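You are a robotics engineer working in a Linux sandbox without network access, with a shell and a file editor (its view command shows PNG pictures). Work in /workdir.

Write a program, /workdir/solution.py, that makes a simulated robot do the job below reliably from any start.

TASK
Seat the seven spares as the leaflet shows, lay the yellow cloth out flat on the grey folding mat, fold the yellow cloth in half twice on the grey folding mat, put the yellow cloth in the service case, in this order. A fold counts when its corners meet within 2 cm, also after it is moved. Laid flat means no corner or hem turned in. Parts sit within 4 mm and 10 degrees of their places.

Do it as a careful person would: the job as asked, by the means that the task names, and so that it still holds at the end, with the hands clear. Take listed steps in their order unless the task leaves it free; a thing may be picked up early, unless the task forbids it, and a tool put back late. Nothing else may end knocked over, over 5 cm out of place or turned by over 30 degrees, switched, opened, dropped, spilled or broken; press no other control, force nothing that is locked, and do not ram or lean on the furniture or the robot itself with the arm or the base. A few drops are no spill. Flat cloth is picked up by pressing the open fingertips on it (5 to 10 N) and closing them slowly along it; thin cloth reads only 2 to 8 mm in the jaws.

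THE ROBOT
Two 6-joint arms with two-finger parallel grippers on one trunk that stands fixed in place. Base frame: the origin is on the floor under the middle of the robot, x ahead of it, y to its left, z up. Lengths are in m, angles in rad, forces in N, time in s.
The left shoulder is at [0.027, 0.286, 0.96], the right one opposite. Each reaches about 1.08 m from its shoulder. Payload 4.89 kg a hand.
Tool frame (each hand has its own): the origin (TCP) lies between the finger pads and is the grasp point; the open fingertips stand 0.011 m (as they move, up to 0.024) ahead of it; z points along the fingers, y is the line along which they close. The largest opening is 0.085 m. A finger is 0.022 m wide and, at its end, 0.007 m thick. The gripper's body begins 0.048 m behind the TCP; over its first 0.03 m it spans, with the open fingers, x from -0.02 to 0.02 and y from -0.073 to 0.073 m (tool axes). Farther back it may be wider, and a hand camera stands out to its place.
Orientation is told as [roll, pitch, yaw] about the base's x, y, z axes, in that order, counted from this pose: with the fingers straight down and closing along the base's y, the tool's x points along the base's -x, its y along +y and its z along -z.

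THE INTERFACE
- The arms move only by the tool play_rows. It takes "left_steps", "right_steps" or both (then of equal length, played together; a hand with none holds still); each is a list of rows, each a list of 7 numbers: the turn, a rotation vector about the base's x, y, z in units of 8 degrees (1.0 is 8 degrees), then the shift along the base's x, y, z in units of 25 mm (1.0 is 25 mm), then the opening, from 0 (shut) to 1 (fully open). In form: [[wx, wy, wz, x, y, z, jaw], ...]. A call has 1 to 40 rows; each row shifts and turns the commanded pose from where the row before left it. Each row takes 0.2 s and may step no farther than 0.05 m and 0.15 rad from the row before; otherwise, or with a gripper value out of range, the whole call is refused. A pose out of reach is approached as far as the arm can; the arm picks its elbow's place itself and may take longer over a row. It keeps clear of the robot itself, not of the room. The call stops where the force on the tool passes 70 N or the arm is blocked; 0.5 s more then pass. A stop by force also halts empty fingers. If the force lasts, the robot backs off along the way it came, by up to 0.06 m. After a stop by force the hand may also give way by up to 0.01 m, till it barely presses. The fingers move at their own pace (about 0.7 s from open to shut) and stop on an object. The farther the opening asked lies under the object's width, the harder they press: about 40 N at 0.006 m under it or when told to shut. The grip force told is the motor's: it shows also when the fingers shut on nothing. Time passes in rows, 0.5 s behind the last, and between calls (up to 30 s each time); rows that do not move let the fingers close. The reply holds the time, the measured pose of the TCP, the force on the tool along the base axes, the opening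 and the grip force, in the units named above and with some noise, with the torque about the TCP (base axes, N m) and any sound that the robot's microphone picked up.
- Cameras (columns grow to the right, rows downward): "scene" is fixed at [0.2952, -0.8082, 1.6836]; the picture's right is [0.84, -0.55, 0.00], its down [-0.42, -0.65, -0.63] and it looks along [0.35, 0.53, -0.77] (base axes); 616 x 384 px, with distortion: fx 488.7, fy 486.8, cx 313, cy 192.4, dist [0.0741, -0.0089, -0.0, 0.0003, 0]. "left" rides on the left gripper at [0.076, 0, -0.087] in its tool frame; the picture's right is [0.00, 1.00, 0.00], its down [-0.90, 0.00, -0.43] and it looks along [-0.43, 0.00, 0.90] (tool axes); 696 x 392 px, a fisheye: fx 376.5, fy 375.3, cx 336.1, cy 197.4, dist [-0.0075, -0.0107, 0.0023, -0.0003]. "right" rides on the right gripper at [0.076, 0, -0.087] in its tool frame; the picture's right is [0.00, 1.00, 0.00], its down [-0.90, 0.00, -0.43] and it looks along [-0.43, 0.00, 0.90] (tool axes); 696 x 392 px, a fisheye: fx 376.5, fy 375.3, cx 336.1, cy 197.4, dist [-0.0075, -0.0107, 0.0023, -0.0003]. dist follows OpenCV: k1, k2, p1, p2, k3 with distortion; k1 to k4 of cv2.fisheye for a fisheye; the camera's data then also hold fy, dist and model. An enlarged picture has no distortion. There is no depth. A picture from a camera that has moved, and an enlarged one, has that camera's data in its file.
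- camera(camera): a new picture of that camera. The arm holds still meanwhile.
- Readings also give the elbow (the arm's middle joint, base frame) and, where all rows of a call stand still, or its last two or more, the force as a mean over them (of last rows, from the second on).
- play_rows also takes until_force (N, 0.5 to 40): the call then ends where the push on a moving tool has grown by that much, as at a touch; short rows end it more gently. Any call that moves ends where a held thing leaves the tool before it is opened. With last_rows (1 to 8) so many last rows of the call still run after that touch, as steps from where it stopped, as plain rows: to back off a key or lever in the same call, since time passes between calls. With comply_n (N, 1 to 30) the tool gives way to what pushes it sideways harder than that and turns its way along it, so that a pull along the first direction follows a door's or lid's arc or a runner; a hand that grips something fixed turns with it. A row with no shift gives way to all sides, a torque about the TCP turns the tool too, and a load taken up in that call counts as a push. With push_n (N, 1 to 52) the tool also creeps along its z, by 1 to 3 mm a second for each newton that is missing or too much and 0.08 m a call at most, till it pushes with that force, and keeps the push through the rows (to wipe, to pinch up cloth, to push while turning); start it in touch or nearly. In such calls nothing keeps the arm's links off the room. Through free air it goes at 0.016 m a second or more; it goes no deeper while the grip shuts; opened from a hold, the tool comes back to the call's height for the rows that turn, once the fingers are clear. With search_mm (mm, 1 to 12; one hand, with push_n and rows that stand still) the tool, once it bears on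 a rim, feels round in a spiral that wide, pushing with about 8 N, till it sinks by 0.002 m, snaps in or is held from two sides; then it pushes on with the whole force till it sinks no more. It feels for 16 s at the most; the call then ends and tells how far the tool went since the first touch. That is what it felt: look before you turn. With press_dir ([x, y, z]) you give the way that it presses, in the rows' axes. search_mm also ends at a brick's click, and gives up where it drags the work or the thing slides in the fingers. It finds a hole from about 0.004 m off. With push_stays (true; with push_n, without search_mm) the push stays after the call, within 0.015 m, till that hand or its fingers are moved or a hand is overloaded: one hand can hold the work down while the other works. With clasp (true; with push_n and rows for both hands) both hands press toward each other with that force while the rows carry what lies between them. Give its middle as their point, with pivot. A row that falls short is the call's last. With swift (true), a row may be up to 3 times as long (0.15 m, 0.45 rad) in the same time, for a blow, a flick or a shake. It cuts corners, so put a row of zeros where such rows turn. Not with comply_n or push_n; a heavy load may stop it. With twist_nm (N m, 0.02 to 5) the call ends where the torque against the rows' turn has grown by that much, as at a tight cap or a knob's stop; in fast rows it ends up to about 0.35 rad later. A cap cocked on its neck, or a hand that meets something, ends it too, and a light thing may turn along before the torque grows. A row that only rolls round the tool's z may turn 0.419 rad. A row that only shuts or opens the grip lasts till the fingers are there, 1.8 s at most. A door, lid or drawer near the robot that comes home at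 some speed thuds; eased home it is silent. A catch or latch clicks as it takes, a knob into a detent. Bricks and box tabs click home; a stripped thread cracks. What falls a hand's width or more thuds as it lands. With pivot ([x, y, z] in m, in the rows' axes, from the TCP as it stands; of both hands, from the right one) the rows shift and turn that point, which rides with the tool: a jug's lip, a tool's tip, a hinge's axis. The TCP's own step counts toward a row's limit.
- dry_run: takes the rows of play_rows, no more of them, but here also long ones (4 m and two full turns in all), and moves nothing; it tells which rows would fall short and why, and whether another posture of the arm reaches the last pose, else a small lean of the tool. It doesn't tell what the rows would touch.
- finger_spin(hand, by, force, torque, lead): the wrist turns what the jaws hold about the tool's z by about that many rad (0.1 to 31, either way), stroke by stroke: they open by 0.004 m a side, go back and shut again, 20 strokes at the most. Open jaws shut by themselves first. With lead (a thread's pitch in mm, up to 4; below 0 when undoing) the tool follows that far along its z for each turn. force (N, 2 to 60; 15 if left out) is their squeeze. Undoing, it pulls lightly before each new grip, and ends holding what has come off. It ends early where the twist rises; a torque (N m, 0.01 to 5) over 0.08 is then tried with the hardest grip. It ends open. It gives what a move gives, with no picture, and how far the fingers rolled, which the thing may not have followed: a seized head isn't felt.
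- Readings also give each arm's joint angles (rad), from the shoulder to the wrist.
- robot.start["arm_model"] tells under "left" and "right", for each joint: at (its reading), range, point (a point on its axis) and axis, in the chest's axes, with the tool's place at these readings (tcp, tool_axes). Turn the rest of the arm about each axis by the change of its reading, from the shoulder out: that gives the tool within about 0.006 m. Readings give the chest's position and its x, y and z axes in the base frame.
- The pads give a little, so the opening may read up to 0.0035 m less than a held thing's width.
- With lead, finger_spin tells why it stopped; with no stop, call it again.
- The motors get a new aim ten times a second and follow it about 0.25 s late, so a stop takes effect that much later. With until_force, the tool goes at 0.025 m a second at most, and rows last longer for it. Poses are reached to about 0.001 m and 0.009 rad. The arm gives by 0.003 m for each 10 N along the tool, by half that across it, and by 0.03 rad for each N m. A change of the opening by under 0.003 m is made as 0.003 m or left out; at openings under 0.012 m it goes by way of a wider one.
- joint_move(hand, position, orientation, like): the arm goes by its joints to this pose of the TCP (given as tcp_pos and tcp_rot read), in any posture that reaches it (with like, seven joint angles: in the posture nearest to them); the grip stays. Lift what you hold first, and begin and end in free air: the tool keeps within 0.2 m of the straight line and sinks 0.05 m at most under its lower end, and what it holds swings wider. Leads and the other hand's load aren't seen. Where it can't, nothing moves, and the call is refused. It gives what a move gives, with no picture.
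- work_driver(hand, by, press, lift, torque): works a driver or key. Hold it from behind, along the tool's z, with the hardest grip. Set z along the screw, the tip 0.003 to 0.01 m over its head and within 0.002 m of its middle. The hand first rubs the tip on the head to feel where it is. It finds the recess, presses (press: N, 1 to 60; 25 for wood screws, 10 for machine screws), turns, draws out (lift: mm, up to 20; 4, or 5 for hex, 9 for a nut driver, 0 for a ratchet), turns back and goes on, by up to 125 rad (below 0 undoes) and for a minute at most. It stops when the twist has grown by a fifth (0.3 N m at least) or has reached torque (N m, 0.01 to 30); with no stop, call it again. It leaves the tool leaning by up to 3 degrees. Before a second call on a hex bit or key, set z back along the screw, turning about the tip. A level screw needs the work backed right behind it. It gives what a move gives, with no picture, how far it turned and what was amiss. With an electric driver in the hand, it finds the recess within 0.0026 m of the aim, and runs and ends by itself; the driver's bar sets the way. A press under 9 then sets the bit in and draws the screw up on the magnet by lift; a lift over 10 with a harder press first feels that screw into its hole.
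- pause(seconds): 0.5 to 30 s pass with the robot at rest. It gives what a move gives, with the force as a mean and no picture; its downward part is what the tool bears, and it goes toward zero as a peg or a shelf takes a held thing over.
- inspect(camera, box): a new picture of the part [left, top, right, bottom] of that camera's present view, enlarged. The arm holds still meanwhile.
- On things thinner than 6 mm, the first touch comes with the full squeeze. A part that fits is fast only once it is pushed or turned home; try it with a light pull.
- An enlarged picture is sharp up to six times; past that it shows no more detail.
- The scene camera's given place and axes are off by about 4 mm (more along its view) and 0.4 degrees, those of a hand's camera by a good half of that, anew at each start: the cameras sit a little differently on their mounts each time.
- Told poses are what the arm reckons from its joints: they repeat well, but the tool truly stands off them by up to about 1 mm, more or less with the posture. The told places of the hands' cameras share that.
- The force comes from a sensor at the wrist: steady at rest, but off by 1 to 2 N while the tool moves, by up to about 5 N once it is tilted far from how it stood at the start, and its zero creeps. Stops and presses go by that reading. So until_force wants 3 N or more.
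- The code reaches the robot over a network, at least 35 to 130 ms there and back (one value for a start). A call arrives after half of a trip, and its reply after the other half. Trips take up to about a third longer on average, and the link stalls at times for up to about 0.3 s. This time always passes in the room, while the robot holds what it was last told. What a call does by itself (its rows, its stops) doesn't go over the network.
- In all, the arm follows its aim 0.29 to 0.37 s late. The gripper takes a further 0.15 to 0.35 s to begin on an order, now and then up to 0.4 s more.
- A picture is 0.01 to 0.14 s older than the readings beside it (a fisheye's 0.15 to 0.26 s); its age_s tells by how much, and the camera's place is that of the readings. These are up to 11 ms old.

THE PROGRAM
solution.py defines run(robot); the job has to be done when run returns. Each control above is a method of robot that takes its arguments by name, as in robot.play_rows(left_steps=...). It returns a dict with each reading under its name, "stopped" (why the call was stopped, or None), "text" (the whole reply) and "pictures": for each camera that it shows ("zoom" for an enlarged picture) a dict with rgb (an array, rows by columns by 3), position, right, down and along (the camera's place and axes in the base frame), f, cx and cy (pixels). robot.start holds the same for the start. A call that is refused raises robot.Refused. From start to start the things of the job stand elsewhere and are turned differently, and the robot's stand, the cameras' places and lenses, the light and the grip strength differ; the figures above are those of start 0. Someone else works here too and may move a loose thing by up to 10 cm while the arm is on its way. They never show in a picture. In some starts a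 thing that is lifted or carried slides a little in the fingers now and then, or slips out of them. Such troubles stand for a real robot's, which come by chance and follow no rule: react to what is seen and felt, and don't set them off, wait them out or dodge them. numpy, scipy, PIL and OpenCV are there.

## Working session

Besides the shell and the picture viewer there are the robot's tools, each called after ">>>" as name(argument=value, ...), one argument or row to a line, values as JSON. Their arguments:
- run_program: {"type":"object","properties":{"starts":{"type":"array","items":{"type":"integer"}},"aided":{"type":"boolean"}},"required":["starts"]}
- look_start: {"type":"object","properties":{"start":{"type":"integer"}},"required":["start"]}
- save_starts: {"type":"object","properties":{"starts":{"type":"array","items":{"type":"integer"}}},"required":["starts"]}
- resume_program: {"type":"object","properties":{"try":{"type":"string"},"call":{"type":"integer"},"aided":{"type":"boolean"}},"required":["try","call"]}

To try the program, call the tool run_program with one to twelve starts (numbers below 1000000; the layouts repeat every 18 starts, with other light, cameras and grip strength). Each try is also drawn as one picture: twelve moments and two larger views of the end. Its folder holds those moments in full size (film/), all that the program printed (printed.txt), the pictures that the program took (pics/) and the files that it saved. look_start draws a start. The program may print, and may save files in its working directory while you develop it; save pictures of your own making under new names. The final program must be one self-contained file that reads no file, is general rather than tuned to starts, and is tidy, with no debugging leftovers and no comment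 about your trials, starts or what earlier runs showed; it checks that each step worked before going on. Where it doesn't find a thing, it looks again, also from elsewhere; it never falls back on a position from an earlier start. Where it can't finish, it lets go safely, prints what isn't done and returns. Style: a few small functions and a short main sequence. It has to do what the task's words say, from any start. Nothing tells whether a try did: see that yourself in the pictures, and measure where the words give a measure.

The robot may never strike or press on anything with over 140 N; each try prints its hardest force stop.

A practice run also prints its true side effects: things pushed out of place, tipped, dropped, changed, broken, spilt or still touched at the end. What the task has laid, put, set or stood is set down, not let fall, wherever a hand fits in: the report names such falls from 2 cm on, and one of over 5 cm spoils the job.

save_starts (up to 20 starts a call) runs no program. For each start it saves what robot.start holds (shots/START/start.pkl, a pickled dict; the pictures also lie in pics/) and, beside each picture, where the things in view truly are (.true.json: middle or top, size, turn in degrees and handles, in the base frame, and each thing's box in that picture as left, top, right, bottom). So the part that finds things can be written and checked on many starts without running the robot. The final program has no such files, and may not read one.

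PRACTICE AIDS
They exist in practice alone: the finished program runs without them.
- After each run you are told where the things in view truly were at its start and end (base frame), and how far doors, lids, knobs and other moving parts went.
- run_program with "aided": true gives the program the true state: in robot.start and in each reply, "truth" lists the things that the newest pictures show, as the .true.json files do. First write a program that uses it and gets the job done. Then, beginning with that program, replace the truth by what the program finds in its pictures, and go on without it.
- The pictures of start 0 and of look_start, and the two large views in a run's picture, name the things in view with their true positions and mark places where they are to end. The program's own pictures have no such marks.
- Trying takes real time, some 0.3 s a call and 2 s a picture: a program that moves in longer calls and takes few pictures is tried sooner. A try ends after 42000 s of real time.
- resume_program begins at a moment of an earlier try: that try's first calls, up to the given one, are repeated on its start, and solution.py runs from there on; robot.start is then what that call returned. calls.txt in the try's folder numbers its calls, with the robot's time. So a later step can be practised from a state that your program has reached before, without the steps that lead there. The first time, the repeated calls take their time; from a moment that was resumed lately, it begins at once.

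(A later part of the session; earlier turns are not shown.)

```bash
cd /workdir; cat src/d_see.py src/e_flat.py src/f_fold.py
```

```text
# ---------------------------------------------------------------- seeing the cloth

CLOTH, CLOTH_TOP = 0.273, MAT_TOP + 0.002
SIDE = {'left': 1, 'right': -1}
Tip = namedtuple('Tip', 'at out flaw index', defaults=(0, 0))
Cloth = namedtuple('Cloth', 'outline area tips pic')


def cross(a, b):
    return a[..., 0] * b[..., 1] - a[..., 1] * b[..., 0]


def fit_line(points):
    """A point on the best line, its direction from the first point to the last, and the largest miss."""
    middle = points.mean(0)
    way = np.linalg.svd(points - middle, full_matrices=False)[2][0]
    return middle, way * np.sign(way @ (points[-1] - points[0])), abs(cross(points - middle, way)).max()


def meet(a, b):
    return a[0] + a[1] * cross(b[0] - a[0], b[1]) / (cross(a[1], b[1]) + 1e-9)


def tips_of(outline):
    """The outline's sharp turns; the flaw tells how unlike a true corner each one looks."""
    before, after = outline - np.roll(outline, 12, 0), np.roll(outline, -12, 0) - outline
    turn = np.arctan2(cross(before, after), (before * after).sum(1))
    tips = []
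    for i in np.flatnonzero((turn > 0.6) & (turn == maximum_filter1d(turn, 25, mode='wrap'))):
        a, b = (fit_line(outline.take(i + way * np.arange(4, 24), 0, mode='wrap')) for way in (-1, 1))
        angle = np.degrees(np.arccos(np.clip(a[1] @ b[1], -1, 1)))
        flaw = max(0, (angle - 98) / 10, (75 - angle) / 40) + norm(meet(a, b) - outline[i]) / 0.004 + max(a[2], b[2]) / 0.003
        tips.append(Tip(outline[i], -unit(a[1] + b[1]), min(flaw, 9), i))
    return tips


def trace(pic, mid, half, scene, px=0.0006):
    """The largest yellow patch near mid, with its outline anticlockwise in 1 mm steps; None if there is none."""
    places = grid(mid, half, px)
    mask = (paint(blur(sample(pic, places, CLOTH_TOP), 1), 'yellow') > 0.5) & ~off_limits(places, scene)
    _, patches = cv2.connectedComponents(cv2.morphologyEx(np.uint8(mask), cv2.MORPH_CLOSE, np.ones((5, 5))))
    sizes = np.bincount(patches[mask], minlength=1)
    if sizes.max() * px ** 2 < 0.005:
        return None
    border = cv2.findContours(np.uint8(patches == sizes.argmax()), cv2.RETR_EXTERNAL, cv2.CHAIN_APPROX_NONE)[0][0][:, 0]
    points = gaussian_filter1d(places[border[:, 1], border[:, 0]], 1, axis=0, mode='wrap')
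    area = cross(points, np.roll(points, -1, 0)).sum() / 2
    points = points[::int(np.sign(area))]
    way = np.r_[0, norm(np.diff(points, axis=0)).cumsum()]
    outline = np.c_[tuple(np.interp(np.arange(0, way[-1], 0.001), way, part) for part in points.T)]
    return Cloth(outline, abs(area) / CLOTH ** 2, tips_of(outline), pic)


def stand_by(arms, hand, scene):
    """Take an empty hand out of the other's way."""
    here, spot = arms.pos(hand), np.r_[np.maximum(scene.mat[:2] + [-0.15, SIDE[hand] * 0.38], [0.42, -1]), TABLE + 0.26]
    if norm(here - spot) > 0.02:
        arms.go(hand, dict(p=[*here[:2], max(here[2], TABLE + 0.2)]), dict(p=spot, yaw=0))


def see_cloth(arms, scene, at, hand='left', radius=0.24):
    """The cloth from above, the view centred on it; None if it is not near at."""
    for _ in range(3):
        arms.jaw[hand] = OPEN
        cloth = trace(arms.view(hand, np.r_[at[:2], CLOTH_TOP], radius, 0.16 + radius, back=0.33 * radius), at, radius + 0.04, scene)
        if cloth is None:
            return None
        middle = (cloth.outline.min(0) + cloth.outline.max(0)) / 2
        pixels = project(cloth.pic, np.c_[cloth.outline, np.full(len(cloth.outline), CLOTH_TOP)])
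        if pixels.min() > 8 and (pixels < np.subtract(cloth.pic['rgb'].shape[1::-1], 8)).all() and norm(middle - at[:2]) < 0.09:
            break
        at = middle
    draw(arms, cloth, middle, hand)  #D
    return cloth


def find_cloth(arms, scene, at):
    """The cloth near at or anywhere else on the table."""
    places = [at, *placed([[0, 0.28], [0, 0], [0.15, 0.3], [0, -0.3], [0, -0.6], [0, 0.55]], scene.mat)]
    for place in places:
        hand = 'left' if place[1] > scene.mat[1] - 0.2 else 'right'
        stand_by(arms, HANDS[hand == 'left'], scene)
        cloth = see_cloth(arms, scene, place, hand)
        if cloth:
            return cloth
    raise Unfinished('the cloth was not found')


def corners_of(cloth):
    """Where the cloth's four sides would meet: near right, far right, far left, near left."""
    centre, _, turn = cv2.minAreaRect(np.float32(cloth.outline))
    sides = []
    for way in wrap(turn, 90) + np.array([180, -90, 0, 90]):
        out, across = local(cloth.outline, np.r_[centre, way]).T
        on_side = np.flatnonzero((out > 0) & (abs(across) < 0.7 * abs(across).max()))
        sides.append(fit_line(cloth.outline[on_side]))
    return np.array([meet(a, b) for a, b in zip(sides, sides[1:] + sides[:1])])


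def dents(cloth):
    """The corners and stretches of hem that fall short of the cloth's four sides."""
    corners, found = corners_of(cloth), []
    for before, corner, after in zip(np.roll(corners, 1, 0), corners, np.roll(corners, -1, 0)):
        found.append(Tip(corner, unit(unit(corner - before) + unit(corner - after))))
        found += [Tip(at, turned(unit(after - corner), -90)) for at in np.linspace(corner, after, 12)[2:-2]]
    depth = [-cv2.pointPolygonTest(np.float32(cloth.outline * 1000), tuple(tip.at * 1000), True) / 1000 for tip in found]
    log('   dents', np.round(np.array(depth[::9]) * 1000, 1), np.round(np.reshape(depth, (4, 9))[:, 1:].max(1) * 1000, 1), 'sides', sides_of(corners).round(3), 'diag', norm(corners[:2] - corners[2:]).round(3))  #D
    return [tip for tip, short in zip(found, depth) if short > 0.007]


def sides_of(corners):
    return norm(corners - np.roll(corners, -1, 0))


def on_mat(points, scene):
    return abs(local(points, scene.mat)).max() < 0.181


def edge_near(arms, hand, tip):
    """The cloth's outermost point at a tip, from close by; None if no edge is there any more."""
    pic = arms.look(hand, np.r_[tip.at, CLOTH_TOP], 0.04)
    steps = np.dstack(np.mgrid[-0.03:0.02:0.0004, -0.014:0.014:0.0004])
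    yellow = steps[paint(blur(sample(pic, placed(steps, np.r_[tip.at, heading(tip.out)]), CLOTH_TOP), 1), 'yellow') > 0.5]
    if len(yellow) < 100 or yellow[:, 0].max() > 0.019:
        log('   no edge', hand, len(yellow))  #D
        return None
    log('   edge', hand, (yellow[:, 0].max() * 1000).round(1), (yellow[yellow[:, 0] > yellow[:, 0].max() - 0.006, 1].mean() * 1000).round(1))  #D
    return placed([yellow[:, 0].max(), yellow[yellow[:, 0] > yellow[:, 0].max() - 0.006, 1].mean()], np.r_[tip.at, heading(tip.out)])


def draw(arms, cloth, mid, tag):  #D
    im = np.nan_to_num(sample(cloth.pic, grid(mid, 0.21, 0.0006), CLOTH_TOP)).astype(np.uint8)[..., ::-1].copy()  #D
    cr = lambda p: tuple(int(v) for v in ((np.asarray(p)[:2] - mid[:2]) / 0.0006 + 350)[::-1])  #D
    for t in cloth.tips: cv2.circle(im, cr(t.at), 9, (255, 0, 0), 2); cv2.putText(im, '%.1f' % t.flaw, cr(t.at + 0.02 * t.out - [-0.005, 0.015]), 0, 1, (255, 255, 255), 3)  #D
    tr = (arms.thing('yellow cloth') or [None])[0]  #D
    for c in tr['own_corners'] if tr else []: cv2.circle(im, cr(c), 7, (0, 0, 255), -1); cv2.putText(im, '%d' % round((c[2] - 0.743) * 1000), cr(np.add(c, [0.008, 0.005, 0])), 0, 0.9, (0, 0, 255), 2)  #D
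    cv2.imwrite('sv_%03d_%s.jpg' % (arms.n, tag), im); pickle.dump((cloth.pic, tr, mid), open('sv_%03d_%s.pkl' % (arms.n, tag), 'wb'))  #D
    log('   cloth', arms.n, tag, 'area %.2f' % cloth.area, tr and tr['lies_open'], tr and tr['own_corners'])  #D


# ---------------------------------------------------------------- handling the cloth

def tips_at(hand, at, z, yaw, opening, roll=0):
    """The goal that sets the fingertips at height z, either side of a point."""
    way = np.sign(along(yaw) @ (at - ARM_ROOT[hand][:2]))
    pitch = way * next((tilt for tilt in range(50) if reaches(hand, np.r_[at, z + 0.06], yaw, way * tilt, roll)), 50)
    frame = axes(yaw, pitch, roll)
    low = 0.008 * abs(frame[2, 0]) + 0.007 * abs(frame[2, 1])
    return dict(p=np.r_[at, z + low] - frame[:, 2] * tip_ahead(opening), yaw=yaw, tilt=(pitch, roll), w=opening)


def raised(goals, dz, **leg):
    return {**{hand: {**goal, 'p': goal['p'] + [0, 0, dz]} for hand, goal in goals.items()}, **leg}


def each(hands, n=None, **goal):
    return {**dict.fromkeys(hands, goal), 'n': n} if n else dict.fromkeys(hands, goal)


def has_cloth(arms, hand):
    return arms.jaw[hand] == 0 and arms.width(hand) > 0.0009


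def hand_yaw(hand, tip, usual, scene):
    """The yaw that closes the fingers most nearly across a tip, near the usual one, and what it costs in awkwardness."""
    def cost(yaw):
        pitch = abs(lean(hand, np.r_[tip.at, MAT_TOP + 0.06], yaw, level=True)[0])
        room = clearance(tip.at - 0.015 * tip.out, yaw, 0.042, MAT_TOP, scene)
        camera = norm(obstacles(scene) - [*tip.at - 0.076 * along(yaw), TABLE + 0.11 - 0.0015 * pitch]).min()
        return (abs(wrap(yaw - 90 - heading(tip.out), 180)) / 30 + max(0, abs(yaw - usual) - 75) / 30 + max(0, pitch - 20) / 5
                + 9 * (room < 0.003) + 9 * (camera < 0.035))

    yaws = -35 * SIDE[hand] + wrap(heading(tip.out) + np.arange(0, 360, 15) + 35 * SIDE[hand])
    return min((cost(yaw), yaw) for yaw in yaws if abs(yaw + 35 * SIDE[hand]) < 145)[::-1]


def hover(arms, goals):
    """Bring hands from wherever they are to 6 cm over their goals; tells whether they got there."""
    far = {hand: goal for hand, goal in goals.items() if norm((arms.pos(hand) - goal['p'])[:2]) > 0.06}
    rise = {hand: dict(by=[0, 0, max(0, TABLE + 0.16 - arms.pos(hand)[2])]) for hand in far}
    return arms.move(*([rise, raised(far, 0.14)] if far else []), raised(goals, 0.06))


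def pinch(arms, tips, yaws, layers=1, opening=0.04):
    """Pinch the cloth at tips: one finger presses on it while the other ploughs the edge up against that one."""
    for _ in range(3):
        hands = [hand for hand in tips if not has_cloth(arms, hand)]
        outs = {hand: along(yaws[hand] + 90) * np.sign(along(yaws[hand] + 90) @ tips[hand].out) for hand in hands}

        def goals(places):
            return {hand: tips_at(hand, places[hand] - outs[hand] * (opening / 2 - 0.003), MAT_TOP + 0.003 + 0.001 * layers,
                                  yaws[hand], opening, -(1 + 0.5 * layers) * along(yaws[hand] + 90) @ outs[hand]) for hand in hands}

        if not hover(arms, goals({hand: tips[hand].at for hand in hands})):
            return False
        places = {hand: edge_near(arms, hand, tips[hand]) for hand in hands}
        if any(place is None for place in places.values()):
            return False
        down = goals(places)
        arms.move(raised(down, 0.025), raised(down, 0.006, step=0.01), raised(down, 0, n=3))
        closing = {hand: dict(by=[*outs[hand] * (0.014 - opening) / 2, 0], w=0.014) for hand in hands}
        arms.move(each(hands, 4), {**closing, 'n': 5}, each(hands, w=0), push_n=7)
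        arms.say('shut', *hands)  #D
        arms.move(each(hands, 2, by=[0, 0, 0.02]))
        arms.say('pinch', *hands)  #D
        if all(has_cloth(arms, hand) for hand in tips):
            return True
    return False


def release(arms):
    """Lower whatever holds the cloth to the table, open it and lift it clear."""
    for hand in HANDS:
        if arms.jaw[hand] == 0:
            if has_cloth(arms, hand) and arms.pos(hand)[2] > TABLE + 0.05:
                arms.go(hand, dict(p=[*arms.pos(hand)[:2], TABLE + 0.04]), step=0.005, until_force=4)
            arms.go(hand, dict(w=0.04), dict(by=[0, 0, 0.06]))


def sweep(arms, tips, z, start, opening=0.022):
    """Skim outward from start inside the tips, just over the cloth, which unrolls what is curled up there."""
    def goals(out, w):
        return {hand: tips_at(hand, tip.at + tip.out * out, z, arms.angles(hand)[0], w) for hand, tip in tips.items()}

    first = [raised(goals(-start, 0), 0.002, step=0.012)]
    if opening:
        first += [raised(goals(opening / 2 - start, opening), 0.002, n=3), each(tips, 2)]
    arms.move(*first, {**goals(0.02 + opening / 2, opening), 'step': 0.008}, each(tips, 2, by=[0, 0, 0.05]))
    arms.jaw.update(dict.fromkeys(tips, opening or 0.02))


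def nearer_hand(at, scene):
    return 'left' if at[1] > scene.mat[1] - 0.2 and norm(at - ARM_ROOT['left'][:2]) < norm(at - ARM_ROOT['right'][:2]) + 0.15 else 'right'


def smooth(arms, scene, tips, z=CLOTH_TOP + 0.004):
    """Sweep over each of the tips with one shut hand."""
    for tip in tips:
        hand = 'left' if tip.at[1] > scene.mat[1] - 0.05 else 'right'
        yaw, cost = hand_yaw(hand, tip._replace(at=tip.at + 0.03 * tip.out), -90 * SIDE[hand], scene)
        stand_by(arms, HANDS[hand == 'left'], scene)
        if cost < 5 and hover(arms, {hand: tips_at(hand, tip.at - 0.06 * tip.out, z, yaw, 0)}):
            sweep(arms, {hand: tip}, z, 0.06, 0)


# ---------------------------------------------------------------- laying the cloth flat

def trail(arms, scene, hand):
    """Let the cloth hang from one hand and draw it out along the mat; tells whether it is still held."""
    def at(y, z):
        return dict(p=[scene.mat[0] - 0.03, scene.mat[1] + y, z], yaw=0)

    here = arms.pos(hand)
    arms.go(hand, dict(p=[*(here[:2] + at(-0.12, 0)['p'][:2]) / 2, TABLE + 0.36]), at(-0.17, TABLE + 0.43), step=0.04)
    if has_cloth(arms, hand):
        arms.go(hand, at(-0.05, TABLE + 0.36), at(0.22, TABLE + 0.08), at(0.28, TABLE + 0.035), step=0.035)
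    arms.say('trailed', hand)  #D
    return has_cloth(arms, hand)


def lay(arms, scene, turn_over, widest):
    """Stretch the cloth between both hands, let it hang before the table and draw it over the edge onto the mat."""
    start, span = (arms.pos('left') + arms.pos('right'))[:2] / 2, (arms.pos('left') - arms.pos('right'))[:2]
    yaws, width, turn = {hand: arms.angles(hand)[0] for hand in HANDS}, norm(span), wrap(heading(span) - 90)
    edge, middle = scene.mat[0] - 0.218, scene.mat[1] + 0.02

    def both(x, z, width, yaw=90, y=middle, skew=0):
        return {hand: dict(p=[*[x, y] + side * along(90 + skew) * width / 2, TABLE + z], yaw=-side * yaw) for hand, side in SIDE.items()}

    legs = []
    for part in 0.25, 0.5, 0.75, 1:
        x, y = start + part * ([edge + 0.1, middle] - start)
        legs.append(both(x, min(0.34, 0.06 + 0.4 * part), width - 0.005, y=y, skew=(1 - part) * turn))
        for hand in HANDS:
            legs[-1][hand]['yaw'] += (1 - part) * (yaws[hand] + 90 * SIDE[hand])
    arms.move(*legs, step=0.04)
    arms.move(both(edge + 0.1, 0.34, max(widest, width)), step=0.005, until_force=3)
    arms.say('taut', *HANDS)  #D
    width = arms.pos('left')[1] - arms.pos('right')[1] - 0.005
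    inset = np.clip((CLOTH - width) / 2, 0.012, 0.035)
    end = scene.mat[0] - 0.015 + CLOTH / 2 - inset
    log('   span %.3f' % width, turn_over, [t['own_corners'] for t in arms.thing('yellow cloth')])  #D
    if not all(has_cloth(arms, hand) for hand in HANDS):
        arms.move(both(end - 0.05, 0.05, width))
        return
    arms.move(both(edge - 0.04, 0.33, width), both(edge - 0.04, 0.08, width), {**both(edge + 0.04, 0.06, width), 'step': 0.04},
              {**both(end - 0.08, 0.05, width), 'step': 0.035}, {**both(end, 0.04, width - 0.004, 45), 'step': 0.02})
    arms.say('laid', *HANDS)  #D
    if turn_over:
        sweep(arms, {hand: Tip(np.array([end + inset, middle + side * (width / 2 + inset)]), unit([1, side])) for hand, side in SIDE.items()},
              CLOTH_TOP + 0.004, inset * 1.414)


def best_pair(cloth, scene, last):
    """The two tips most like neighbouring corners, for the left and the right hand, and the hands' yaws; or None."""
    pairs = []
    for a, b in permutations(cloth.tips, 2):
        span = a.at - b.at
        if 0.18 < norm(span) < 0.3 and abs(wrap(heading(span) - 80)) < 90:
            beyond = cross(span, cloth.outline.mean(0) - b.at) < 0
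            first, second = (a, b) if beyond else (b, a)
            hem = np.roll(cloth.outline, -first.index, 0)[:(second.index - first.index) % len(cloth.outline)]
            again = sum(norm(tip.at - place) < 0.05 for tip in (a, b) for place in last)
            cost = (a.flaw + b.flaw) * (1 if cloth.area < 0.85 else 0.2) + max(0, abs(norm(span) - CLOTH) - 0.005) / 0.015
            cost += abs(cross(hem - b.at, unit(span))).max() / 0.015 + again + abs(wrap(heading(span) - 90)) / 60
            pairs.append((cost + (not beyond) * (1 if cloth.area < 0.85 else 5), len(pairs), a, b, beyond))
    for cost, _, a, b, beyond in sorted(pairs)[:4]:
        tips = dict(left=a, right=b)
        fits = {hand: hand_yaw(hand, tip, heading(a.at - b.at) - 180 * (hand == 'left'), scene) for hand, tip in tips.items()}
        log('   pair %.1f' % cost, a.at, b.at, beyond, fits)  #D
        if max(fit[1] for fit in fits.values()) < 3:
            return tips, {hand: fit[0] for hand, fit in fits.items()}, beyond
    return None


def take_corner(arms, scene, cloth, last):
    """Pinch the likeliest corner with one hand, far from the last grip if there was one; gives that hand or None."""
    def cost(tip):
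        return tip.flaw - sum(norm(tip.at - place) for place in last) / 0.02 + hand_yaw(nearer_hand(tip.at, scene), tip, 0, scene)[1]

    tip = min(cloth.tips, key=cost)
    hand = nearer_hand(tip.at, scene)
    yaw, cost = hand_yaw(hand, tip, 0, scene)
    log('   corner', hand, tip, yaw, cost)  #D
    stand_by(arms, HANDS[hand == 'left'], scene)
    return hand if cost < 8 and pinch(arms, {hand: tip}, {hand: yaw}) else None


def take_neighbour(arms, scene):
    """With the cloth trailing from a corner in the left hand, pinch the next corner, or the hem near it, with the right."""
    held = arms.pos('left')[:2]
    cloth = see_cloth(arms, scene, held - [0, 0.2], 'right')
    if cloth is None or norm(cloth.outline - held).max() < 0.3:
        return False
    reach = norm(cloth.outline - held)
    axis, ring = unit(cloth.outline[reach.argmax()] - held), np.flatnonzero(abs(reach - 0.26) < 0.02)
    widest = ring[abs(cross(cloth.outline[ring] - held, axis)).argmax()]
    hem = Tip(cloth.outline[widest], turned(unit(np.diff(cloth.outline.take([widest - 8, widest + 8], 0, mode='wrap'), axis=0)[0]), -90), 1.5)
    tip = min([hem] + [tip for tip in cloth.tips if 0.21 < norm(tip.at - held) < 0.28], key=lambda tip: tip.flaw)
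    yaw, cost = hand_yaw('right', tip, heading(held - tip.at), scene)
    log('   neighbour', tip, yaw, cost)  #D
    return cost < 4 and pinch(arms, {'right': tip}, {'right': yaw})


def flatten(arms, scene):
    """Lay the cloth out flat on the mat, taking it up again by better corners until it is."""
    at, last, areas, smoothed = placed([0, 0.28], scene.mat), [], [0], False
    for _ in range(14):
        cloth = find_cloth(arms, scene, at)
        at = scene.mat[:2] + [-0.015, 0.02]
        if cloth.area > 0.85:
            flaws = dents(cloth)
            if not flaws and sides_of(corners_of(cloth)).min() > CLOTH - 0.014 and on_mat(cloth.outline, scene):
                return cloth
            if 0 < len(flaws) < 9 and not smoothed:
                smooth(arms, scene, flaws)
                smoothed = True
                continue
        gaining = cloth.area > 0.5 and (len(areas) < 3 or cloth.area > min(0.85, max(areas[:-1]) + 0.05))
        pair = gaining and best_pair(cloth, scene, last)
        areas, smoothed = areas + [cloth.area] if pair else [0], False
        if pair:
            if pinch(arms, *pair[:2]):
                lay(arms, scene, pair[2], 0.25 if cloth.area > 0.85 else 0.3)
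        else:
            hand = take_corner(arms, scene, cloth, last if len(last) == 1 else [])
            if hand and trail(arms, scene, hand) and hand == 'left' and take_neighbour(arms, scene):
                lay(arms, scene, False, 0.3)
        last = [arms.pos(hand)[:2] for hand in HANDS if arms.pos(hand)[2] < TABLE + 0.12]
        release(arms)
    raise Unfinished('the cloth could not be laid flat')


# ---------------------------------------------------------------- folding and stowing the cloth

BITE = 0.037


def turn_over(arms, hems, targets, layers, roll=45):
    """Carry the pinched hems over onto their targets, leaning so that they come to lie the other way up."""
    yaws = {hand: arms.angles(hand)[0] for hand in hems}

    def at(part, z, roll):
        return {hand: tips_at(hand, hem.at - BITE * hem.out + part * (targets[hand] - hem.at + 2 * BITE * hem.out), MAT_TOP + z,
                              yaws[hand], 0, roll * np.sign(along(yaws[hand] + 90) @ hem.out)) for hand, hem in hems.items()}

    top = 0.004 * layers
    arms.move(at(0.2, 0.065, 0), at(0.5, 0.09, roll / 3), {**at(0.8, 0.05, roll * 0.8), 'step': 0.015}, {**at(1, top + 0.011, roll), 'step': 0.015}, step=0.02)
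    arms.say('over', *hems)  #D
    return all(has_cloth(arms, hand) for hand in hems)


def iron(arms, tips, yaws, layers, inside=0.055, span=0.07):
    """Pin the cloth with one fingertip and stroke outward with the other, which unrolls what is turned up at the tips."""
    outs = {hand: along(yaws[hand] + 90) * np.sign(along(yaws[hand] + 90) @ tip.out) for hand, tip in tips.items()}

    def goals(opening):
        return {hand: tips_at(hand, tip.at + outs[hand] * (opening / 2 - inside), MAT_TOP + 0.002 * layers + 0.002, yaws[hand], opening,
                              2 * along(yaws[hand] + 90) @ outs[hand]) for hand, tip in tips.items()}

    if hover(arms, goals(0)):
        arms.move(raised(goals(0), 0.012, step=0.02), raised(goals(0), 0, n=3))
        arms.move(each(tips, 3), *[{**goals(w), 'n': 3} for w in np.linspace(0, span, 5)[1:]], each(tips, 2), push_n=4)
        arms.say('ironed', *tips)  #D
        arms.move(each(tips, 3, by=[0, 0, 0.05]))
```

```bash
cd /workdir; for f in src/m_y2.py src/m_y4.py src/m_y5.py src/m_flat.py src/m_spares.py src/x_dev.py src/state.py dev/t9.py dev/state.py dev/sheet.py; do echo "#### $f"; cat $f; done; ls dev runs; nproc
```

```text
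#### src/m_y2.py


def let_out(arms, way, hands):
    arms.move(each(hands, 4, w=0.04, by=[*(-way * 0.014), 0.012]), each(hands, 5), each(hands, 5, by=[*(way * 0.05), 0]), each(hands, 3), each(hands, 3, by=[0, 0, 0.05]))


def run(robot):
    arms, scene = resumed(robot, STATE)
    cloth = find_cloth(arms, scene, scene.mat)
    nr, fr, fl, nl = corners_of(cloth)
    g = 0.06 / CLOTH
    out = turned(unit(fl - fr), -90)
    hems = dict(left=Tip(fl + g * (fr - fl), out), right=Tip(fr + g * (fl - fr), out)); dst = dict(left=nl + g * (nr - nl), right=nr + g * (nl - nr))
    yaws = {h: heading(out) - 90 * s for h, s in SIDE.items()}
    pinch(arms, hems, yaws)
    turn_over(arms, hems, dst, 1)
    let_out(arms, -out, HANDS)
    iron(arms, {h: Tip(dst[h], -out) for h in HANDS}, yaws, 2)
    iron(arms, {'left': Tip(nl, unit(unit(nl - nr) - out))}, {'left': -135}, 2)
    stand_by(arms, 'right', scene)
    cloth = see_cloth(arms, scene, (nr + nl) / 2 + 0.07 * out)
    nr, fr, fl, nl = corners_of(cloth); log('sides', sides_of(corners_of(cloth)))
    out = turned(unit(fr - nr), -90)
    hem = {'left': Tip(nr + 0.06 * unit(fr - nr), out)}; dst = {'left': nl + 0.06 * unit(fl - nl)}
    yaws = {'left': heading(out) + 90}
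    pinch(arms, hem, yaws, 2)
    snap(arms, 'left', arms.pos('left') - [0, 0, 0.02], 0.07, 'grip2')
    turn_over(arms, hem, dst, 2, 45)
    snap(arms, 'left', np.r_[dst['left'] + 0.04 * out, 0.76], 0.09, 'over2')
    let_out(arms, -out, ['left'])
    snap(arms, 'left', np.r_[dst['left'] + 0.04 * out, 0.76], 0.09, 'rel2')
    iron(arms, {'left': Tip(dst['left'], -out)}, yaws, 4)
    snap(arms, 'left', np.r_[dst['left'] + 0.04 * out, 0.76], 0.09, 'iron2')
    cloth = see_cloth(arms, scene, (nr + fl) / 2 - 0.07 * out)
    nr, fr, fl, nl = corners_of(cloth); log('sides', sides_of(corners_of(cloth)))
    stand_by(arms, 'left', scene)
    out = turned(unit(nl - nr), 90)
    hem = Tip(nl + 0.05 * unit(nr - nl), out)
    yaw = wrap(heading(out) - 90)
    pinch(arms, {'right': hem}, {'right': yaw}, 4)
    snap(arms, 'right', arms.pos('right') - [0, 0, 0.02], 0.07, 'grip4')
    end = placed([-0.059 - 0.069 + BITE, 0.019], scene.case)
    arms.go('right', tips_at('right', hem.at - 0.07 * out, MAT_TOP + 0.08, yaw, 0), tips_at('right', hem.at - 0.07 * out, MAT_TOP + 0.14, yaw, 0), step=0.02)
    sideview(arms, arms.pos('right') - [0, 0, 0.07], 'hang', 0.12)
    arms.go('right', *[tips_at('right', end + [s, 0], CASE_FLOOR + h, 90, 0) for s, h in ((0.07, 0.14), (0.055, 0.11), (0.03, 0.07), (0.01, 0.04), (0, 0.016))], step=0.015)
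    sideview(arms, arms.pos('right') - [0, 0, 0.02], 'laid', 0.12)
    arms.go('right', dict(w=0.035), dict(by=[0, 0, 0.08]), step=0.015)
    pic = arms.view('right', np.r_[placed([-0.059, 0], scene.case), 0.75], 0.11, 0.2)
    snap(arms, 'right', np.r_[placed([-0.059, 0], scene.case), 0.75], 0.11, 'end')
#### src/m_y4.py


def run(robot):
    arms, scene = resumed(robot, STATE)
    cloth = see_cloth(arms, scene, np.array([0.61, 0.11]))
    nr, fr, fl, nl = corners_of(cloth)
    stand_by(arms, 'left', scene)
    out = turned(unit(fr - nr), -90)
    hem = Tip((nr + fr) / 2, out)
    yaw = wrap(heading(out) + 90)
    pinch(arms, {'right': hem}, {'right': yaw}, 6, 0.036)
    snap(arms, 'right', arms.pos('right') - [0, 0, 0.02], 0.07, 'grip4')
    end = placed([-0.059, -0.069 + 0.033], scene.case)
    arms.go('right', tips_at('right', hem.at + 0.02 * out, MAT_TOP + 0.06, yaw, 0), tips_at('right', end + [0, 0.11], MAT_TOP + 0.06, 0, 0), step=0.02)
    snap(arms, 'right', arms.pos('right') - [0, -0.04, 0.04], 0.09, 'rim')
    arms.go('right', *[tips_at('right', end + [0, s], CASE_FLOOR + h, 0, 0) for s, h in ((0.02, 0.05), (0, 0.025), (0, 0.01))], step=0.015)
    snap(arms, 'right', arms.pos('right') - [0, -0.04, 0.02], 0.09, 'laid')
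    arms.move({'right': dict(w=0.05, by=[0, -0.018, 0]), 'n': 5}, {'right': {}, 'n': 3}, {'right': dict(by=[0, 0, 0.08])}, step=0.015)
    pic = arms.view('right', np.r_[placed([-0.059, 0], scene.case), 0.75], 0.11, 0.2)
    snap(arms, 'right', np.r_[placed([-0.059, 0], scene.case), 0.75], 0.11, 'end')
#### src/m_y5.py


def run(robot):
    arms = Arms(robot)
    def dry(tag, *legs):
        rows, end = arms.rows([{**leg, 'n': 4} for leg in legs], 1)
        r = robot.dry_run(**{h + '_steps': rows[h] for h in rows})
        log(tag, ' | '.join(l for l in r['text'].split('\n') if not l.startswith(('left_', 'right_', 'chest', 'clock')))[:330], [k for k in r if not k.startswith(('left', 'right'))] if tag == 'keys' else '')
    def both(x, z, width, y=0.143):
        return {hand: dict(p=[x, y + side * width / 2, TABLE + z], yaw=-side * 90) for hand, side in SIDE.items()}
    arms.move(both(0.45, 0.34, 0.24))
    dry('keys', both(0.3, 0.33, 0.24))
    for x, z in (0.23, 0.16), (0.23, 0.13), (0.25, 0.12), (0.27, 0.1), (0.31, 0.07), (0.33, 0.025):
        dry('hang %.2f %.2f' % (x, z), both(x, 0.33, 0.24), both(x, z, 0.24))
    for x in 0.37, 0.41:
        for roll in 45, 35, 25, 15:
            dry('fold %.2f %d' % (x, roll), both(0.5, 0.1, 0.16), {h: tips_at(h, np.array([x, 0.143 + s * 0.078]), 0.757, -90 * s, 0, s * roll) for h, s in SIDE.items()},
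                {h: tips_at(h, np.array([x - 0.04, 0.143 + s * 0.078]), 0.768, -90 * s, 0, s * roll) for h, s in SIDE.items()})
    arms.park('right')
    dry('fold2', {'left': tips_at('left', np.array([0.40, 0.02]), 0.745, 0, 0)}, {'left': tips_at('left', np.array([0.40, 0.29]), 0.757, 0, 0, -45)})
    arms.park('left')
    dry('stow', {'right': tips_at('right', np.array([0.41, 0.15]), 0.745, 0, 0)}, {'right': tips_at('right', np.array([0.41, -0.19]), 0.757, 0, 0)})
#### src/m_flat.py


def run(robot):
    arms = Arms(robot)
    try:
        scene = survey(arms); scene.filled = 7
        pickle.dump((scene.mat, scene.leaflet, scene.case, arms.mount), open('scene.pkl', 'wb'))
        cloth = flatten(arms, scene)
        log('FLAT', arms.n, arms.reading['clock'])
    except Unfinished as e:
        print('not done:', e); log('not done', e)
    except Exception:
        import traceback; log(traceback.format_exc()); print('BUG')
#### src/m_spares.py


def run(robot):
    arms = Arms(robot)
    try:
        scene = survey(arms)
        
        while scene.filled < len(POCKETS):
            seat_next(arms, scene)
    except Unfinished as e:
        print('not done:', e)
    except Exception:  #D
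        import traceback; log(traceback.format_exc()); print('BUG')  #D
    arms.say('end', 'right')  #D
#### src/x_dev.py


def truth_cloth(arms, hand='left'):
    r = arms.robot.camera(camera='scene'); arms.n += 1; arms.truth = r.get('truth')
    t = arms.thing('yellow cloth')[0]
    return np.array(t['own_corners']), t['lies_open']


def square(C):
    m = C.mean(0)
    return {k: C[np.argmax((C - m)[:, :2] @ v)] for k, v in dict(nl=(-1, 1), nr=(-1, -1), fl=(1, 1), fr=(1, -1)).items()}


def snap(arms, hand, at, r, tag):
    pic = arms.look(hand, at, r)
    cv2.imwrite('sv_%03d_%s.jpg' % (arms.n, tag), pic['rgb'][::-1, ::-1, ::-1])
    t = arms.thing('yellow cloth')
    if t: log('   snap', arms.n, tag, t[0]['lies_open'], t[0]['own_corners'])


def observe(arms, hand, at, yaw, dist=0.16, height=0.09, pitch=40):
    arms.go(hand, dict(p=[*(at[:2] - along(yaw) * dist), TABLE + height + 0.08], yaw=yaw, tilt=(pitch, 0), w=OPEN), dict(by=[0, 0, -0.08]))


def topview(arms, mat, tag, side=True):
    arms.move({'right': dict(p=[mat[0] - 0.15, mat[1] - 0.36, 1.0], yaw=0), 'left': dict(w=OPEN, by=[0, 0, 0.1])})
    pic = arms.view('left', np.r_[mat[:2], MAT_TOP], 0.23, 0.36, 0, back=0.06)
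    im = np.nan_to_num(sample(pic, grid(mat, 0.2, 0.0005), 0.744)).astype(np.uint8)[..., ::-1].copy()
    t = arms.thing('yellow cloth')[0]; C = np.array(t['own_corners'])
    for j, c in enumerate(C):
        q = ((c[:2] - mat[:2]) / 0.0005 + 400)[::-1].astype(int); cv2.circle(im, tuple(q), 4, (0, 0, 255), -1); cv2.putText(im, '%d' % round((c[2] - 0.743) * 1000), tuple(q + [6, -6]), 0, 0.8, (255, 0, 0), 2)
    cv2.imwrite('sv_%03d_%s.jpg' % (arms.n, tag), im)
    pickle.dump((pic, t, mat), open('sv_%03d_%s.pkl' % (arms.n, tag), 'wb'))
    log('   top', arms.n, tag, t['lies_open'], C.tolist(), 'sides', norm(C - np.roll(C, 1, 0)).round(3), 'diag', norm(C - np.roll(C, 2, 0))[:2].round(3))
    if side: sideview(arms, np.r_[C.mean(0)[:2], 0.75], tag)
    return C


def sideview(arms, p, tag, r=0.17):
    sc = arms.lens.get('scene')
    if sc is None: sc = arms.lens['scene'] = arms.robot.camera(camera='scene')['pictures']['scene']; arms.n += 1
    uv = project(sc, p); s = r / norm(p - sc['position']) * sc['f']
    b = np.clip([uv[0] - s * 1.2, uv[1] - s * 1.2, uv[0] + s * 1.2, uv[1] + s * 1.2], 0, [616, 384, 616, 384])
    r = arms.robot.inspect(camera='scene', box=[int(v) for v in b]); arms.n += 1; arms.truth = r.get('truth')
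    cv2.imwrite('sv_%03d_%s_s.jpg' % (arms.n, tag), r['pictures']['zoom']['rgb'][..., ::-1])
    log('   side', arms.n, tag, [t['own_corners'] for t in arms.thing('yellow cloth')])
MAT_TOP = TABLE + 0.002


def resumed(robot, state):
    arms = Arms(robot)
    mat, leaflet, case, mount = state
    arms.mount = {h: np.array(m) for h, m in mount.items()}
    return arms, SimpleNamespace(mat=np.array(mat), leaflet=np.array(leaflet), case=np.array(case), loose=[], filled=7)
#### src/state.py

STATE = ([0.688298828000109, -0.00576950820722667, 0.08160435304684815], [0.9142487113659369, -0.23896793985844192, -3.0], [0.6682517959342901, -0.30200493171348275, 0.005887461801314563], {'left': [-0.0005319812207045002, -0.0003328932669842023, -0.00012541495290676924, -0.0005908032056606518, 0.0014402367140236765, -0.000860359122554443], 'right': [-0.0005030443260151, 0.0017205949782314492, -0.000279186421679805, 0.0021328837662147977, 0.0003947247920505347, -0.004820999738138373]})
#### dev/t9.py
import sys, pickle, glob, numpy as np, cv2
sys.path.insert(0, 'dev'); from sheet import sheet
src = ''.join(open('src/' + f).read() for f in ('a_base.py', 'b_see.py', 'c_spares.py', 'd_see.py'))
exec(src)
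def seams(pic, mid, px=0.0006, half=0.17):
    im = sample(pic, grid(mid, half, px), CLOTH_TOP)
    mask = paint(blur(im, 1), 'yellow') > 0.5
    g = np.log(np.nan_to_num(im[..., :2].mean(-1)) + 10).astype(np.float32)
    best = np.zeros_like(g)
    y, x = np.mgrid[-20:21, -20:21]
    for a in range(0, 180, 15):
        c, s = along(a); u, v = x * c + y * s, y * c - x * s
        env = np.exp(-u ** 2 / (2 * 7 ** 2) - v ** 2 / (2 * 1.2 ** 2))
        k1 = v * env; k1 /= abs(k1).sum() / 2
        k2 = (v ** 2 - 1.44) * env; k2 -= env * k2.sum() / env.sum(); k2 /= abs(k2).sum() / 2
        best = np.maximum(best, np.hypot(cv2.filter2D(g, -1, k1), cv2.filter2D(g, -1, k2)))
    inner = cv2.distanceTransform(np.uint8(cv2.morphologyEx(np.uint8(mask), cv2.MORPH_CLOSE, np.ones((9, 9)))), cv2.DIST_L2, 3) * px
    return im, best * (inner > 0.008)
if __name__ == '__main__':
    ims = []
    for f in sys.argv[1:]:
        pic, tr, mid = pickle.load(open(f, 'rb'))
        im, b = seams(pic, mid)
        ims += [np.nan_to_num(im).astype(np.uint8)[..., ::-1].copy(), cv2.applyColorMap(np.uint8(np.clip(b / 0.2, 0, 1) * 255), cv2.COLORMAP_JET)]
        print(f, tr['lies_open'], np.percentile(b[b > 0], [50, 95, 99.5, 100]).round(3))
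    sheet(ims, 4, 380)
#### dev/state.py
import pickle, sys, numpy as np
m = pickle.load(open('runs/%s/scene.pkl' % sys.argv[1], 'rb'))
open('src/state.py', 'w').write('\nSTATE = %r\n' % ((m[0].tolist(), m[1].tolist(), m[2].tolist(), {h: v.tolist() for h, v in m[3].items()}),))
#### dev/sheet.py
import sys, cv2, numpy as np, glob, os
def sheet(files, cols, w, out='/tmp/a.png', h=None):
    ims = []
    for f in files:
        im = cv2.imread(f) if isinstance(f, str) else f
        s = w / im.shape[1]
        if h: s = min(s, h / im.shape[0])
        im = cv2.resize(im, None, fx=s, fy=s, interpolation=cv2.INTER_AREA if s < 1 else cv2.INTER_CUBIC)
        if isinstance(f, str):
            t = '/'.join(f.split('/')[-3::2])[:-4] if f.count('/') > 1 else f
            cv2.putText(im, t, (3, 14), 0, 0.45, (0, 0, 0), 3); cv2.putText(im, t, (3, 14), 0, 0.45, (255, 255, 255), 1)
        ims.append(im)
    rows = []
    for i in range(0, len(ims), cols):
        r = ims[i:i + cols]; H = max(x.shape[0] for x in r)
        row = np.zeros((H, w * cols, 3), np.uint8)
        for j, x in enumerate(r): row[:x.shape[0], j * w:j * w + min(w, x.shape[1])] = x[:, :w]
        rows.append(row)
    cv2.imwrite(out, np.vstack(rows))
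if __name__ == '__main__':
    sheet(sys.argv[3:], int(sys.argv[1]), int(sys.argv[2]))
dev:
cal0.py
cal1.py
col.py
e1.py
e2.py
e3.py
e4.py
e5.py
e6.py
e7.py
e8.py
e9.py
flat1.py
flat2.py
lib0.py
lib1.py
lib2.py
pin.py
prof.py
see.py
sheet.py
sl.py
sp.py
state.py
t1.py
t10.py
t2.py
t3.py
t4.py
t5.py
t6.py
t7.py
t8.py
t9.py
vis0.py

runs:
002_start12
003_start12
004_start12
005_start0
005_start12
005_start2
005_start5
006_start1
006_start15
006_start17
006_start5
007_start1
007_start14
007_start15
007_start17
007_start5
007_start8
008_start14
009_start1
009_start13
009_start15
009_start17
009_start5
009_start8
010_start1
010_start13
010_start15
010_start16
010_start17
010_start2
010_start5
010_start8
011_start2
012_start2
013_start2
014_start0
014_start1
014_start10
014_start13
014_start15
014_start17
014_start2
014_start3
014_start4
014_start7
014_start8
014_start9
015_start1
015_start11
015_start14
015_start17
015_start2
015_start4
015_start6
016_start1
016_start13
016_start17
016_start4
017_start1
017_start13
017_start17
017_start4
018_start1
018_start10
018_start13
018_start14
018_start17
018_start3
018_start4
018_start6
019_start17
019_start22
019_start23
019_start25
019_start26
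019_start4
020_start20
020_start27
020_start29
020_start32
020_start35
021_start1
021_start13
021_start17
021_start22
021_start23
021_start25
021_start26
021_start4
022_start1
022_start13
022_start25
022_start26
023_start1
023_start13
023_start17
023_start25
023_start26
024_start1
024_start13
024_start17
024_start25
024_start26
025_start2
026_start2
027_start2
028_start2
029_start2
030_start2
031_start0
031_start1
031_start13
031_start14
031_start16
031_start17
031_start3
031_start5
031_start8
031_start9
032_start0
033_start0
034_start0
035_start0
036_start0
037_start0
038_start0
039_start17
2
```

```bash
cd /workdir; cat dev/t10.py; ls runs/031_start0 runs/031_start1; cat runs/031_start0/log.txt | cut -c1-220 | tail -60
```

```text
import sys, json, glob, numpy as np
exec(''.join(open('src/' + f).read() for f in ('a_base.py', 'b_see.py', 'c_spares.py', 'd_see.py', 'e_flat.py')))
for s in range(18):
    T = {}
    for f in glob.glob('shots/%d/**/*.true.json' % s, recursive=True):
        d = json.load(open(f)); d = d if isinstance(d, list) else d.get('things', d)
        for t in d: T[t['name']] = t
    if 'grey folding mat' not in T: print(s, list(T)); continue
    m = np.array(T['grey folding mat']['top'][:2]); c = m + [np.clip(0.3 * (0.6 - m[0]), -0.02, 0.02), 0]
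    P = lambda h, at, yaw, roll=0: int(tips_at(h, c + at, 0.745, yaw, 0.04, roll)['tilt'][0])
    print(s, m, 'leaf', (np.array(T['leaflet']['centre'][:2]) - m).round(2) if 'leaflet' in T else None, 'L', P('left', [0.122, 0.078], -90), 'R', [P('right', [0.122, -0.078], y) for y in (90, 75, 60, -90, -105)],
          'f2', P('left', [-0.078, -0.122], 0), P('left', [-0.078, 0.1], 0, -45), 'stow', P('right', [-0.07, 0.015], 0), 'ironfar', P('left', [0.12, 0], -90), P('right', [0.12, -0.12], 45))
runs/031_start0:
calls.txt
film
film.png
log.txt
pics
printed.txt
scene.pkl
solution.py
sv_051_left.jpg
sv_051_left.pkl
sv_062_right.jpg
sv_062_right.pkl
sv_070_left.jpg
sv_070_left.pkl
sv_081_right.jpg
sv_081_right.pkl
sv_096_left.jpg
sv_096_left.pkl
sv_112_left.jpg
sv_112_left.pkl
sv_128_left.jpg
sv_128_left.pkl
sv_139_left.jpg
sv_139_left.pkl
sv_155_left.jpg
sv_155_left.pkl
sv_160_left.jpg
sv_160_left.pkl
sv_176_left.jpg
sv_176_left.pkl
sv_185_left.jpg
sv_185_left.pkl
sv_202_left.jpg
sv_202_left.pkl
sv_211_left.jpg
sv_211_left.pkl
sv_227_left.jpg
sv_227_left.pkl
sv_236_left.jpg
sv_236_left.pkl

runs/031_start1:
calls.txt
film
film.png
log.txt
pics
printed.txt
scene.pkl
solution.py
sv_051_left.jpg
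sv_051_left.pkl
sv_062_right.jpg
sv_062_right.pkl
sv_070_left.jpg
sv_070_left.pkl
sv_081_right.jpg
sv_081_right.pkl
sv_089_left.jpg
sv_089_left.pkl
sv_100_right.jpg
sv_100_right.pkl
sv_108_left.jpg
sv_108_left.pkl
sv_122_right.jpg
sv_122_right.pkl
sv_137_left.jpg
sv_137_left.pkl
sv_148_right.jpg
sv_148_right.pkl
sv_157_left.jpg
sv_157_left.pkl
sv_171_right.jpg
sv_171_right.pkl
sv_179_left.jpg
sv_179_left.pkl
sv_190_right.jpg
sv_190_right.pkl
sv_205_left.jpg
sv_205_left.pkl
sv_222_left.jpg
sv_222_left.pkl
sv_233_left.jpg
sv_233_left.pkl
sv_249_left.jpg
sv_249_left.pkl
sv_258_left.jpg
sv_258_left.pkl
sv_274_left.jpg
sv_274_left.pkl
sv_283_left.jpg
sv_283_left.pkl
   span 0.241 True [[[0.818, 0.145, 0.743], [0.548, 0.15, 0.75], [0.539, -0.118, 0.743], [0.804, -0.113, 0.76]]]
150  324s( 747) laid     left  p=[0.7937 0.132  0.7792] a=[-45.   0.  -0.] w=0.0025 F=[-0.5 -1.8  0. ] g=40
150  324s( 747) laid     right p=[ 0.7927 -0.104   0.78  ] a=[45. -0.  0.] w=0.0025 F=[-0.2  1.7 -0.2] g=4
   cloth 155 left area 1.02 0.99 [[0.559, 0.173, 0.746], [0.823, 0.159, 0.745], [0.823, -0.104, 0.751], [0.551, -0.094, 0.743]]
   dents [ 6.9  3.5 10.6  3.6] [0.4 0.6 1.2 1.2] sides [0.278 0.277 0.276 0.272] diag [0.39  0.391]
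   cloth 160 left area 1.02 1.0 [[0.594, 0.206, 0.741], [0.853, 0.189, 0.741], [0.858, -0.072, 0.751], [0.588, -0.065, 0.743]]
   dents [ 6.7  3.3 15.2  4.6] [0.4 0.5 1.  1.1] sides [0.279 0.276 0.276 0.275] diag [0.39  0.392]
   pair 0.7 [0.5933 0.2048] [ 0.5885 -0.0623] True {'left': (np.float64(-133.07991387432855), np.float64(0.0)), 'right': (np.float64(130.38055576591296), np.float64(0.0))}
   edge left 0.8 -1.8
   edge right 3.2 2.8
168  365s( 809) pinch    left  p=[0.6156 0.1855 0.7823] a=[-133.   -0.    1.] w=0.0028 F=[ 0. -1. -1.] g=5
168  365s( 809) pinch    right p=[ 0.6109 -0.0464  0.7821] a=[131.   0.  -2.] w=0.0020 F=[-0.2  0.8 -0.6] g=40
170  369s( 824) taut     left  p=[0.5701 0.1373 1.0801] a=[-90.  -0.   0.] w=0.0025 F=[-0.1 -0.1 -0.8] g=5
170  369s( 824) taut     right p=[ 0.5704 -0.1079  1.0799] a=[90.  0.  0.] w=0.0020 F=[-0.4  0.3 -0.4] g=40
   span 0.240 True [[[0.594, 0.206, 0.741], [0.853, 0.189, 0.741], [0.858, -0.072, 0.751], [0.588, -0.065, 0.743]]]
171  375s( 842) laid     left  p=[0.7928 0.132  0.7798] a=[-45.   0.  -0.] w=0.0025 F=[-0.4  0.2 -0.3] g=4
171  375s( 842) laid     right p=[ 0.793  -0.1035  0.7798] a=[45. -0.  0.] w=0.0025 F=[-0.1 -0.1 -0.5] g=40
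   cloth 176 left area 1.01 0.99 [[0.824, 0.142, 0.755], [0.566, 0.139, 0.756], [0.547, -0.123, 0.743], [0.812, -0.118, 0.76]]
   dents [ 4.4  7.6 -1.2 14.1] [0.6 0.4 0.6 0.6] sides [0.278 0.274 0.273 0.275] diag [0.389 0.389]
   cloth 185 left area 1.01 0.99 [[0.824, 0.142, 0.755], [0.563, 0.142, 0.757], [0.547, -0.123, 0.743], [0.812, -0.118, 0.76]]
   dents [ 4.5  7.5 -1.3 11.9] [0.4 0.6 0.7 1. ] sides [0.278 0.274 0.273 0.275] diag [0.389 0.389]
   pair 7.8 [0.8285 0.1457] [ 0.8217 -0.1204] False {'left': (np.float64(-48.16400933256057), np.float64(9.473903143468002e-16)), 'right': (np.float64(52.582808785190394), np.float64(0.0))}
   edge left -4.4 0.6
   edge right -6.8 0.0
193  428s( 902) pinch    left  p=[0.8024 0.1238 0.7822] a=[-48.   0.  -2.] w=0.0017 F=[-0.3 -0.2 -1.4] g=40
193  428s( 902) pinch    right p=[ 0.7924 -0.0986  0.782 ] a=[53.  0.  2.] w=0.0025 F=[-0.2  0.9 -0.6] g=40
195  432s( 919) taut     left  p=[0.5709 0.1267 1.0801] a=[-90.  -0.   0.] w=0.0017 F=[-0.2 -0.9 -0.6] g=40
195  432s( 919) taut     right p=[ 0.5703 -0.0988  1.0803] a=[90. -0. -0.] w=0.0025 F=[-0.3  1.1 -0.2] g=40
   span 0.221 False [[[0.824, 0.142, 0.755], [0.563, 0.142, 0.757], [0.547, -0.123, 0.743], [0.812, -0.118, 0.76]]]
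196  438s( 939) laid     left  p=[0.7832 0.1228 0.7798] a=[-45.   0.  -0.] w=0.0017 F=[-0.6  0.4 -0.9] g=39
196  438s( 939) laid     right p=[ 0.7831 -0.0939  0.7796] a=[45.  0. -0.] w=0.0025 F=[-1.   0.2 -0.2] g=40
   cloth 202 left area 1.00 0.98 [[0.809, 0.138, 0.748], [0.544, 0.132, 0.756], [0.543, -0.135, 0.743], [0.805, -0.114, 0.749]]
   dents [ 4.5 16.   6.5 12.2] [0.6 1.6 0.3 0.7] sides [0.277 0.272 0.276 0.275] diag [0.389 0.389]
   cloth 211 left area 1.00 0.98 [[0.809, 0.138, 0.748], [0.544, 0.132, 0.756], [0.543, -0.135, 0.743], [0.805, -0.114, 0.745]]
   dents [ 4.4 18.6  6.6 12.1] [0.8 1.8 0.4 0.7] sides [0.278 0.273 0.275 0.275] diag [0.389 0.39 ]
   pair 1.4 [0.5441 0.1351] [ 0.5442 -0.1326] True {'left': (np.float64(-137.9250209098716), np.float64(0.0)), 'right': (np.float64(138.33215095214496), np.float64(0.0))}
   edge left 0.0 1.1
   edge right 4.4 0.8
219  497s(1013) pinch    left  p=[0.5627 0.1119 0.7837] a=[-138.    0.    1.] w=0.0025 F=[ 0.2  0.6 -1. ] g=40
219  497s(1013) pinch    right p=[ 0.5609 -0.1138  0.7838] a=[138.  -0.  -1.] w=0.0017 F=[-0.5  0.  -0.8] g=40
221  501s(1027) taut     left  p=[0.5703 0.1276 1.0801] a=[-90.   0.   0.] w=0.0025 F=[ 0.2 -2.  -0.8] g=40
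221  501s(1027) taut     right p=[ 0.5708 -0.099   1.0804] a=[90.  0. -0.] w=0.0020 F=[-0.7  2.7 -0.7] g=40
   span 0.222 True [[[0.809, 0.138, 0.748], [0.544, 0.132, 0.756], [0.543, -0.135, 0.743], [0.805, -0.114, 0.745]]]
222  507s(1048) laid     left  p=[0.7838 0.1236 0.7803] a=[-45.  -0.  -0.] w=0.0025 F=[-0.7  0.4 -0.8] g=40
222  507s(1048) laid     right p=[ 0.7839 -0.0946  0.7797] a=[45. -0. -0.] w=0.0020 F=[-0.7  0.1 -0.4] g=40
   cloth 227 left area 0.99 0.99 [[0.566, 0.173, 0.743], [0.82, 0.166, 0.743], [0.838, -0.087, 0.754], [0.577, -0.086, 0.743]]
   dents [17.6  1.9 16.6  5.9] [0.3 0.8 1.1 1.5] sides [0.276 0.275 0.275 0.27 ] diag [0.389 0.386]
   cloth 236 left area 1.01 0.99 [[0.592, 0.201, 0.741], [0.846, 0.193, 0.741], [0.867, -0.056, 0.754], [0.603, -0.064, 0.743]]
   dents [13.6  1.1 16.7  5.5] [0.3 1.2 0.4 1.1] sides [0.276 0.274 0.278 0.272] diag [0.393 0.385]
   pair 2.0 [0.592  0.1997] [ 0.6037 -0.0612] True {'left': (np.float64(-130.93300213116402), np.float64(0.0)), 'right': (np.float64(136.24052505563236), np.float64(0.0))}
   edge left 0.4 -1.6
   edge right 3.2 1.4
244  562s(1115) pinch    left  p=[0.6158 0.1813 0.7832] a=[-131.    0.    1.] w=0.0020 F=[ 0.4  0.5 -0.9] g=40
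244  562s(1115) pinch    right p=[ 0.6233 -0.0429  0.7816] a=[136.  -0.  -1.] w=0.0020 F=[-0.4 -0.1 -0.3] g=40
246  566s(1135) taut     left  p=[0.5706 0.1309 1.0802] a=[-90.  -0.  -0.] w=0.0020 F=[-0.1 -0.8 -0.5] g=40
246  566s(1135) taut     right p=[ 0.571  -0.1034  1.0807] a=[90.  0.  0.] w=0.0020 F=[-0.6  1.2 -0.3] g=40
   span 0.229 True [[[0.592, 0.201, 0.741], [0.846, 0.193, 0.741], [0.867, -0.056, 0.754], [0.603, -0.064, 0.743]]]
247  572s(1157) laid     left  p=[0.7874 0.1271 0.7792] a=[-45.   0.   0.] w=0.0020 F=[-0.3  0.3 -0.5] g=40
247  572s(1157) laid     right p=[ 0.787  -0.0987  0.7793] a=[45. -0. -0.] w=0.0020 F=[-0.6 -0.1 -0.1] g=40
not done the cloth could not be laid flat
```

```bash
cd /workdir; python3 dev/sheet.py 6 260 runs/031_start0/sv_*.jpg runs/031_start1/sv_*.jpg; ls runs/031_start*/sv_*.pkl | wc -l
```

```text
160
```

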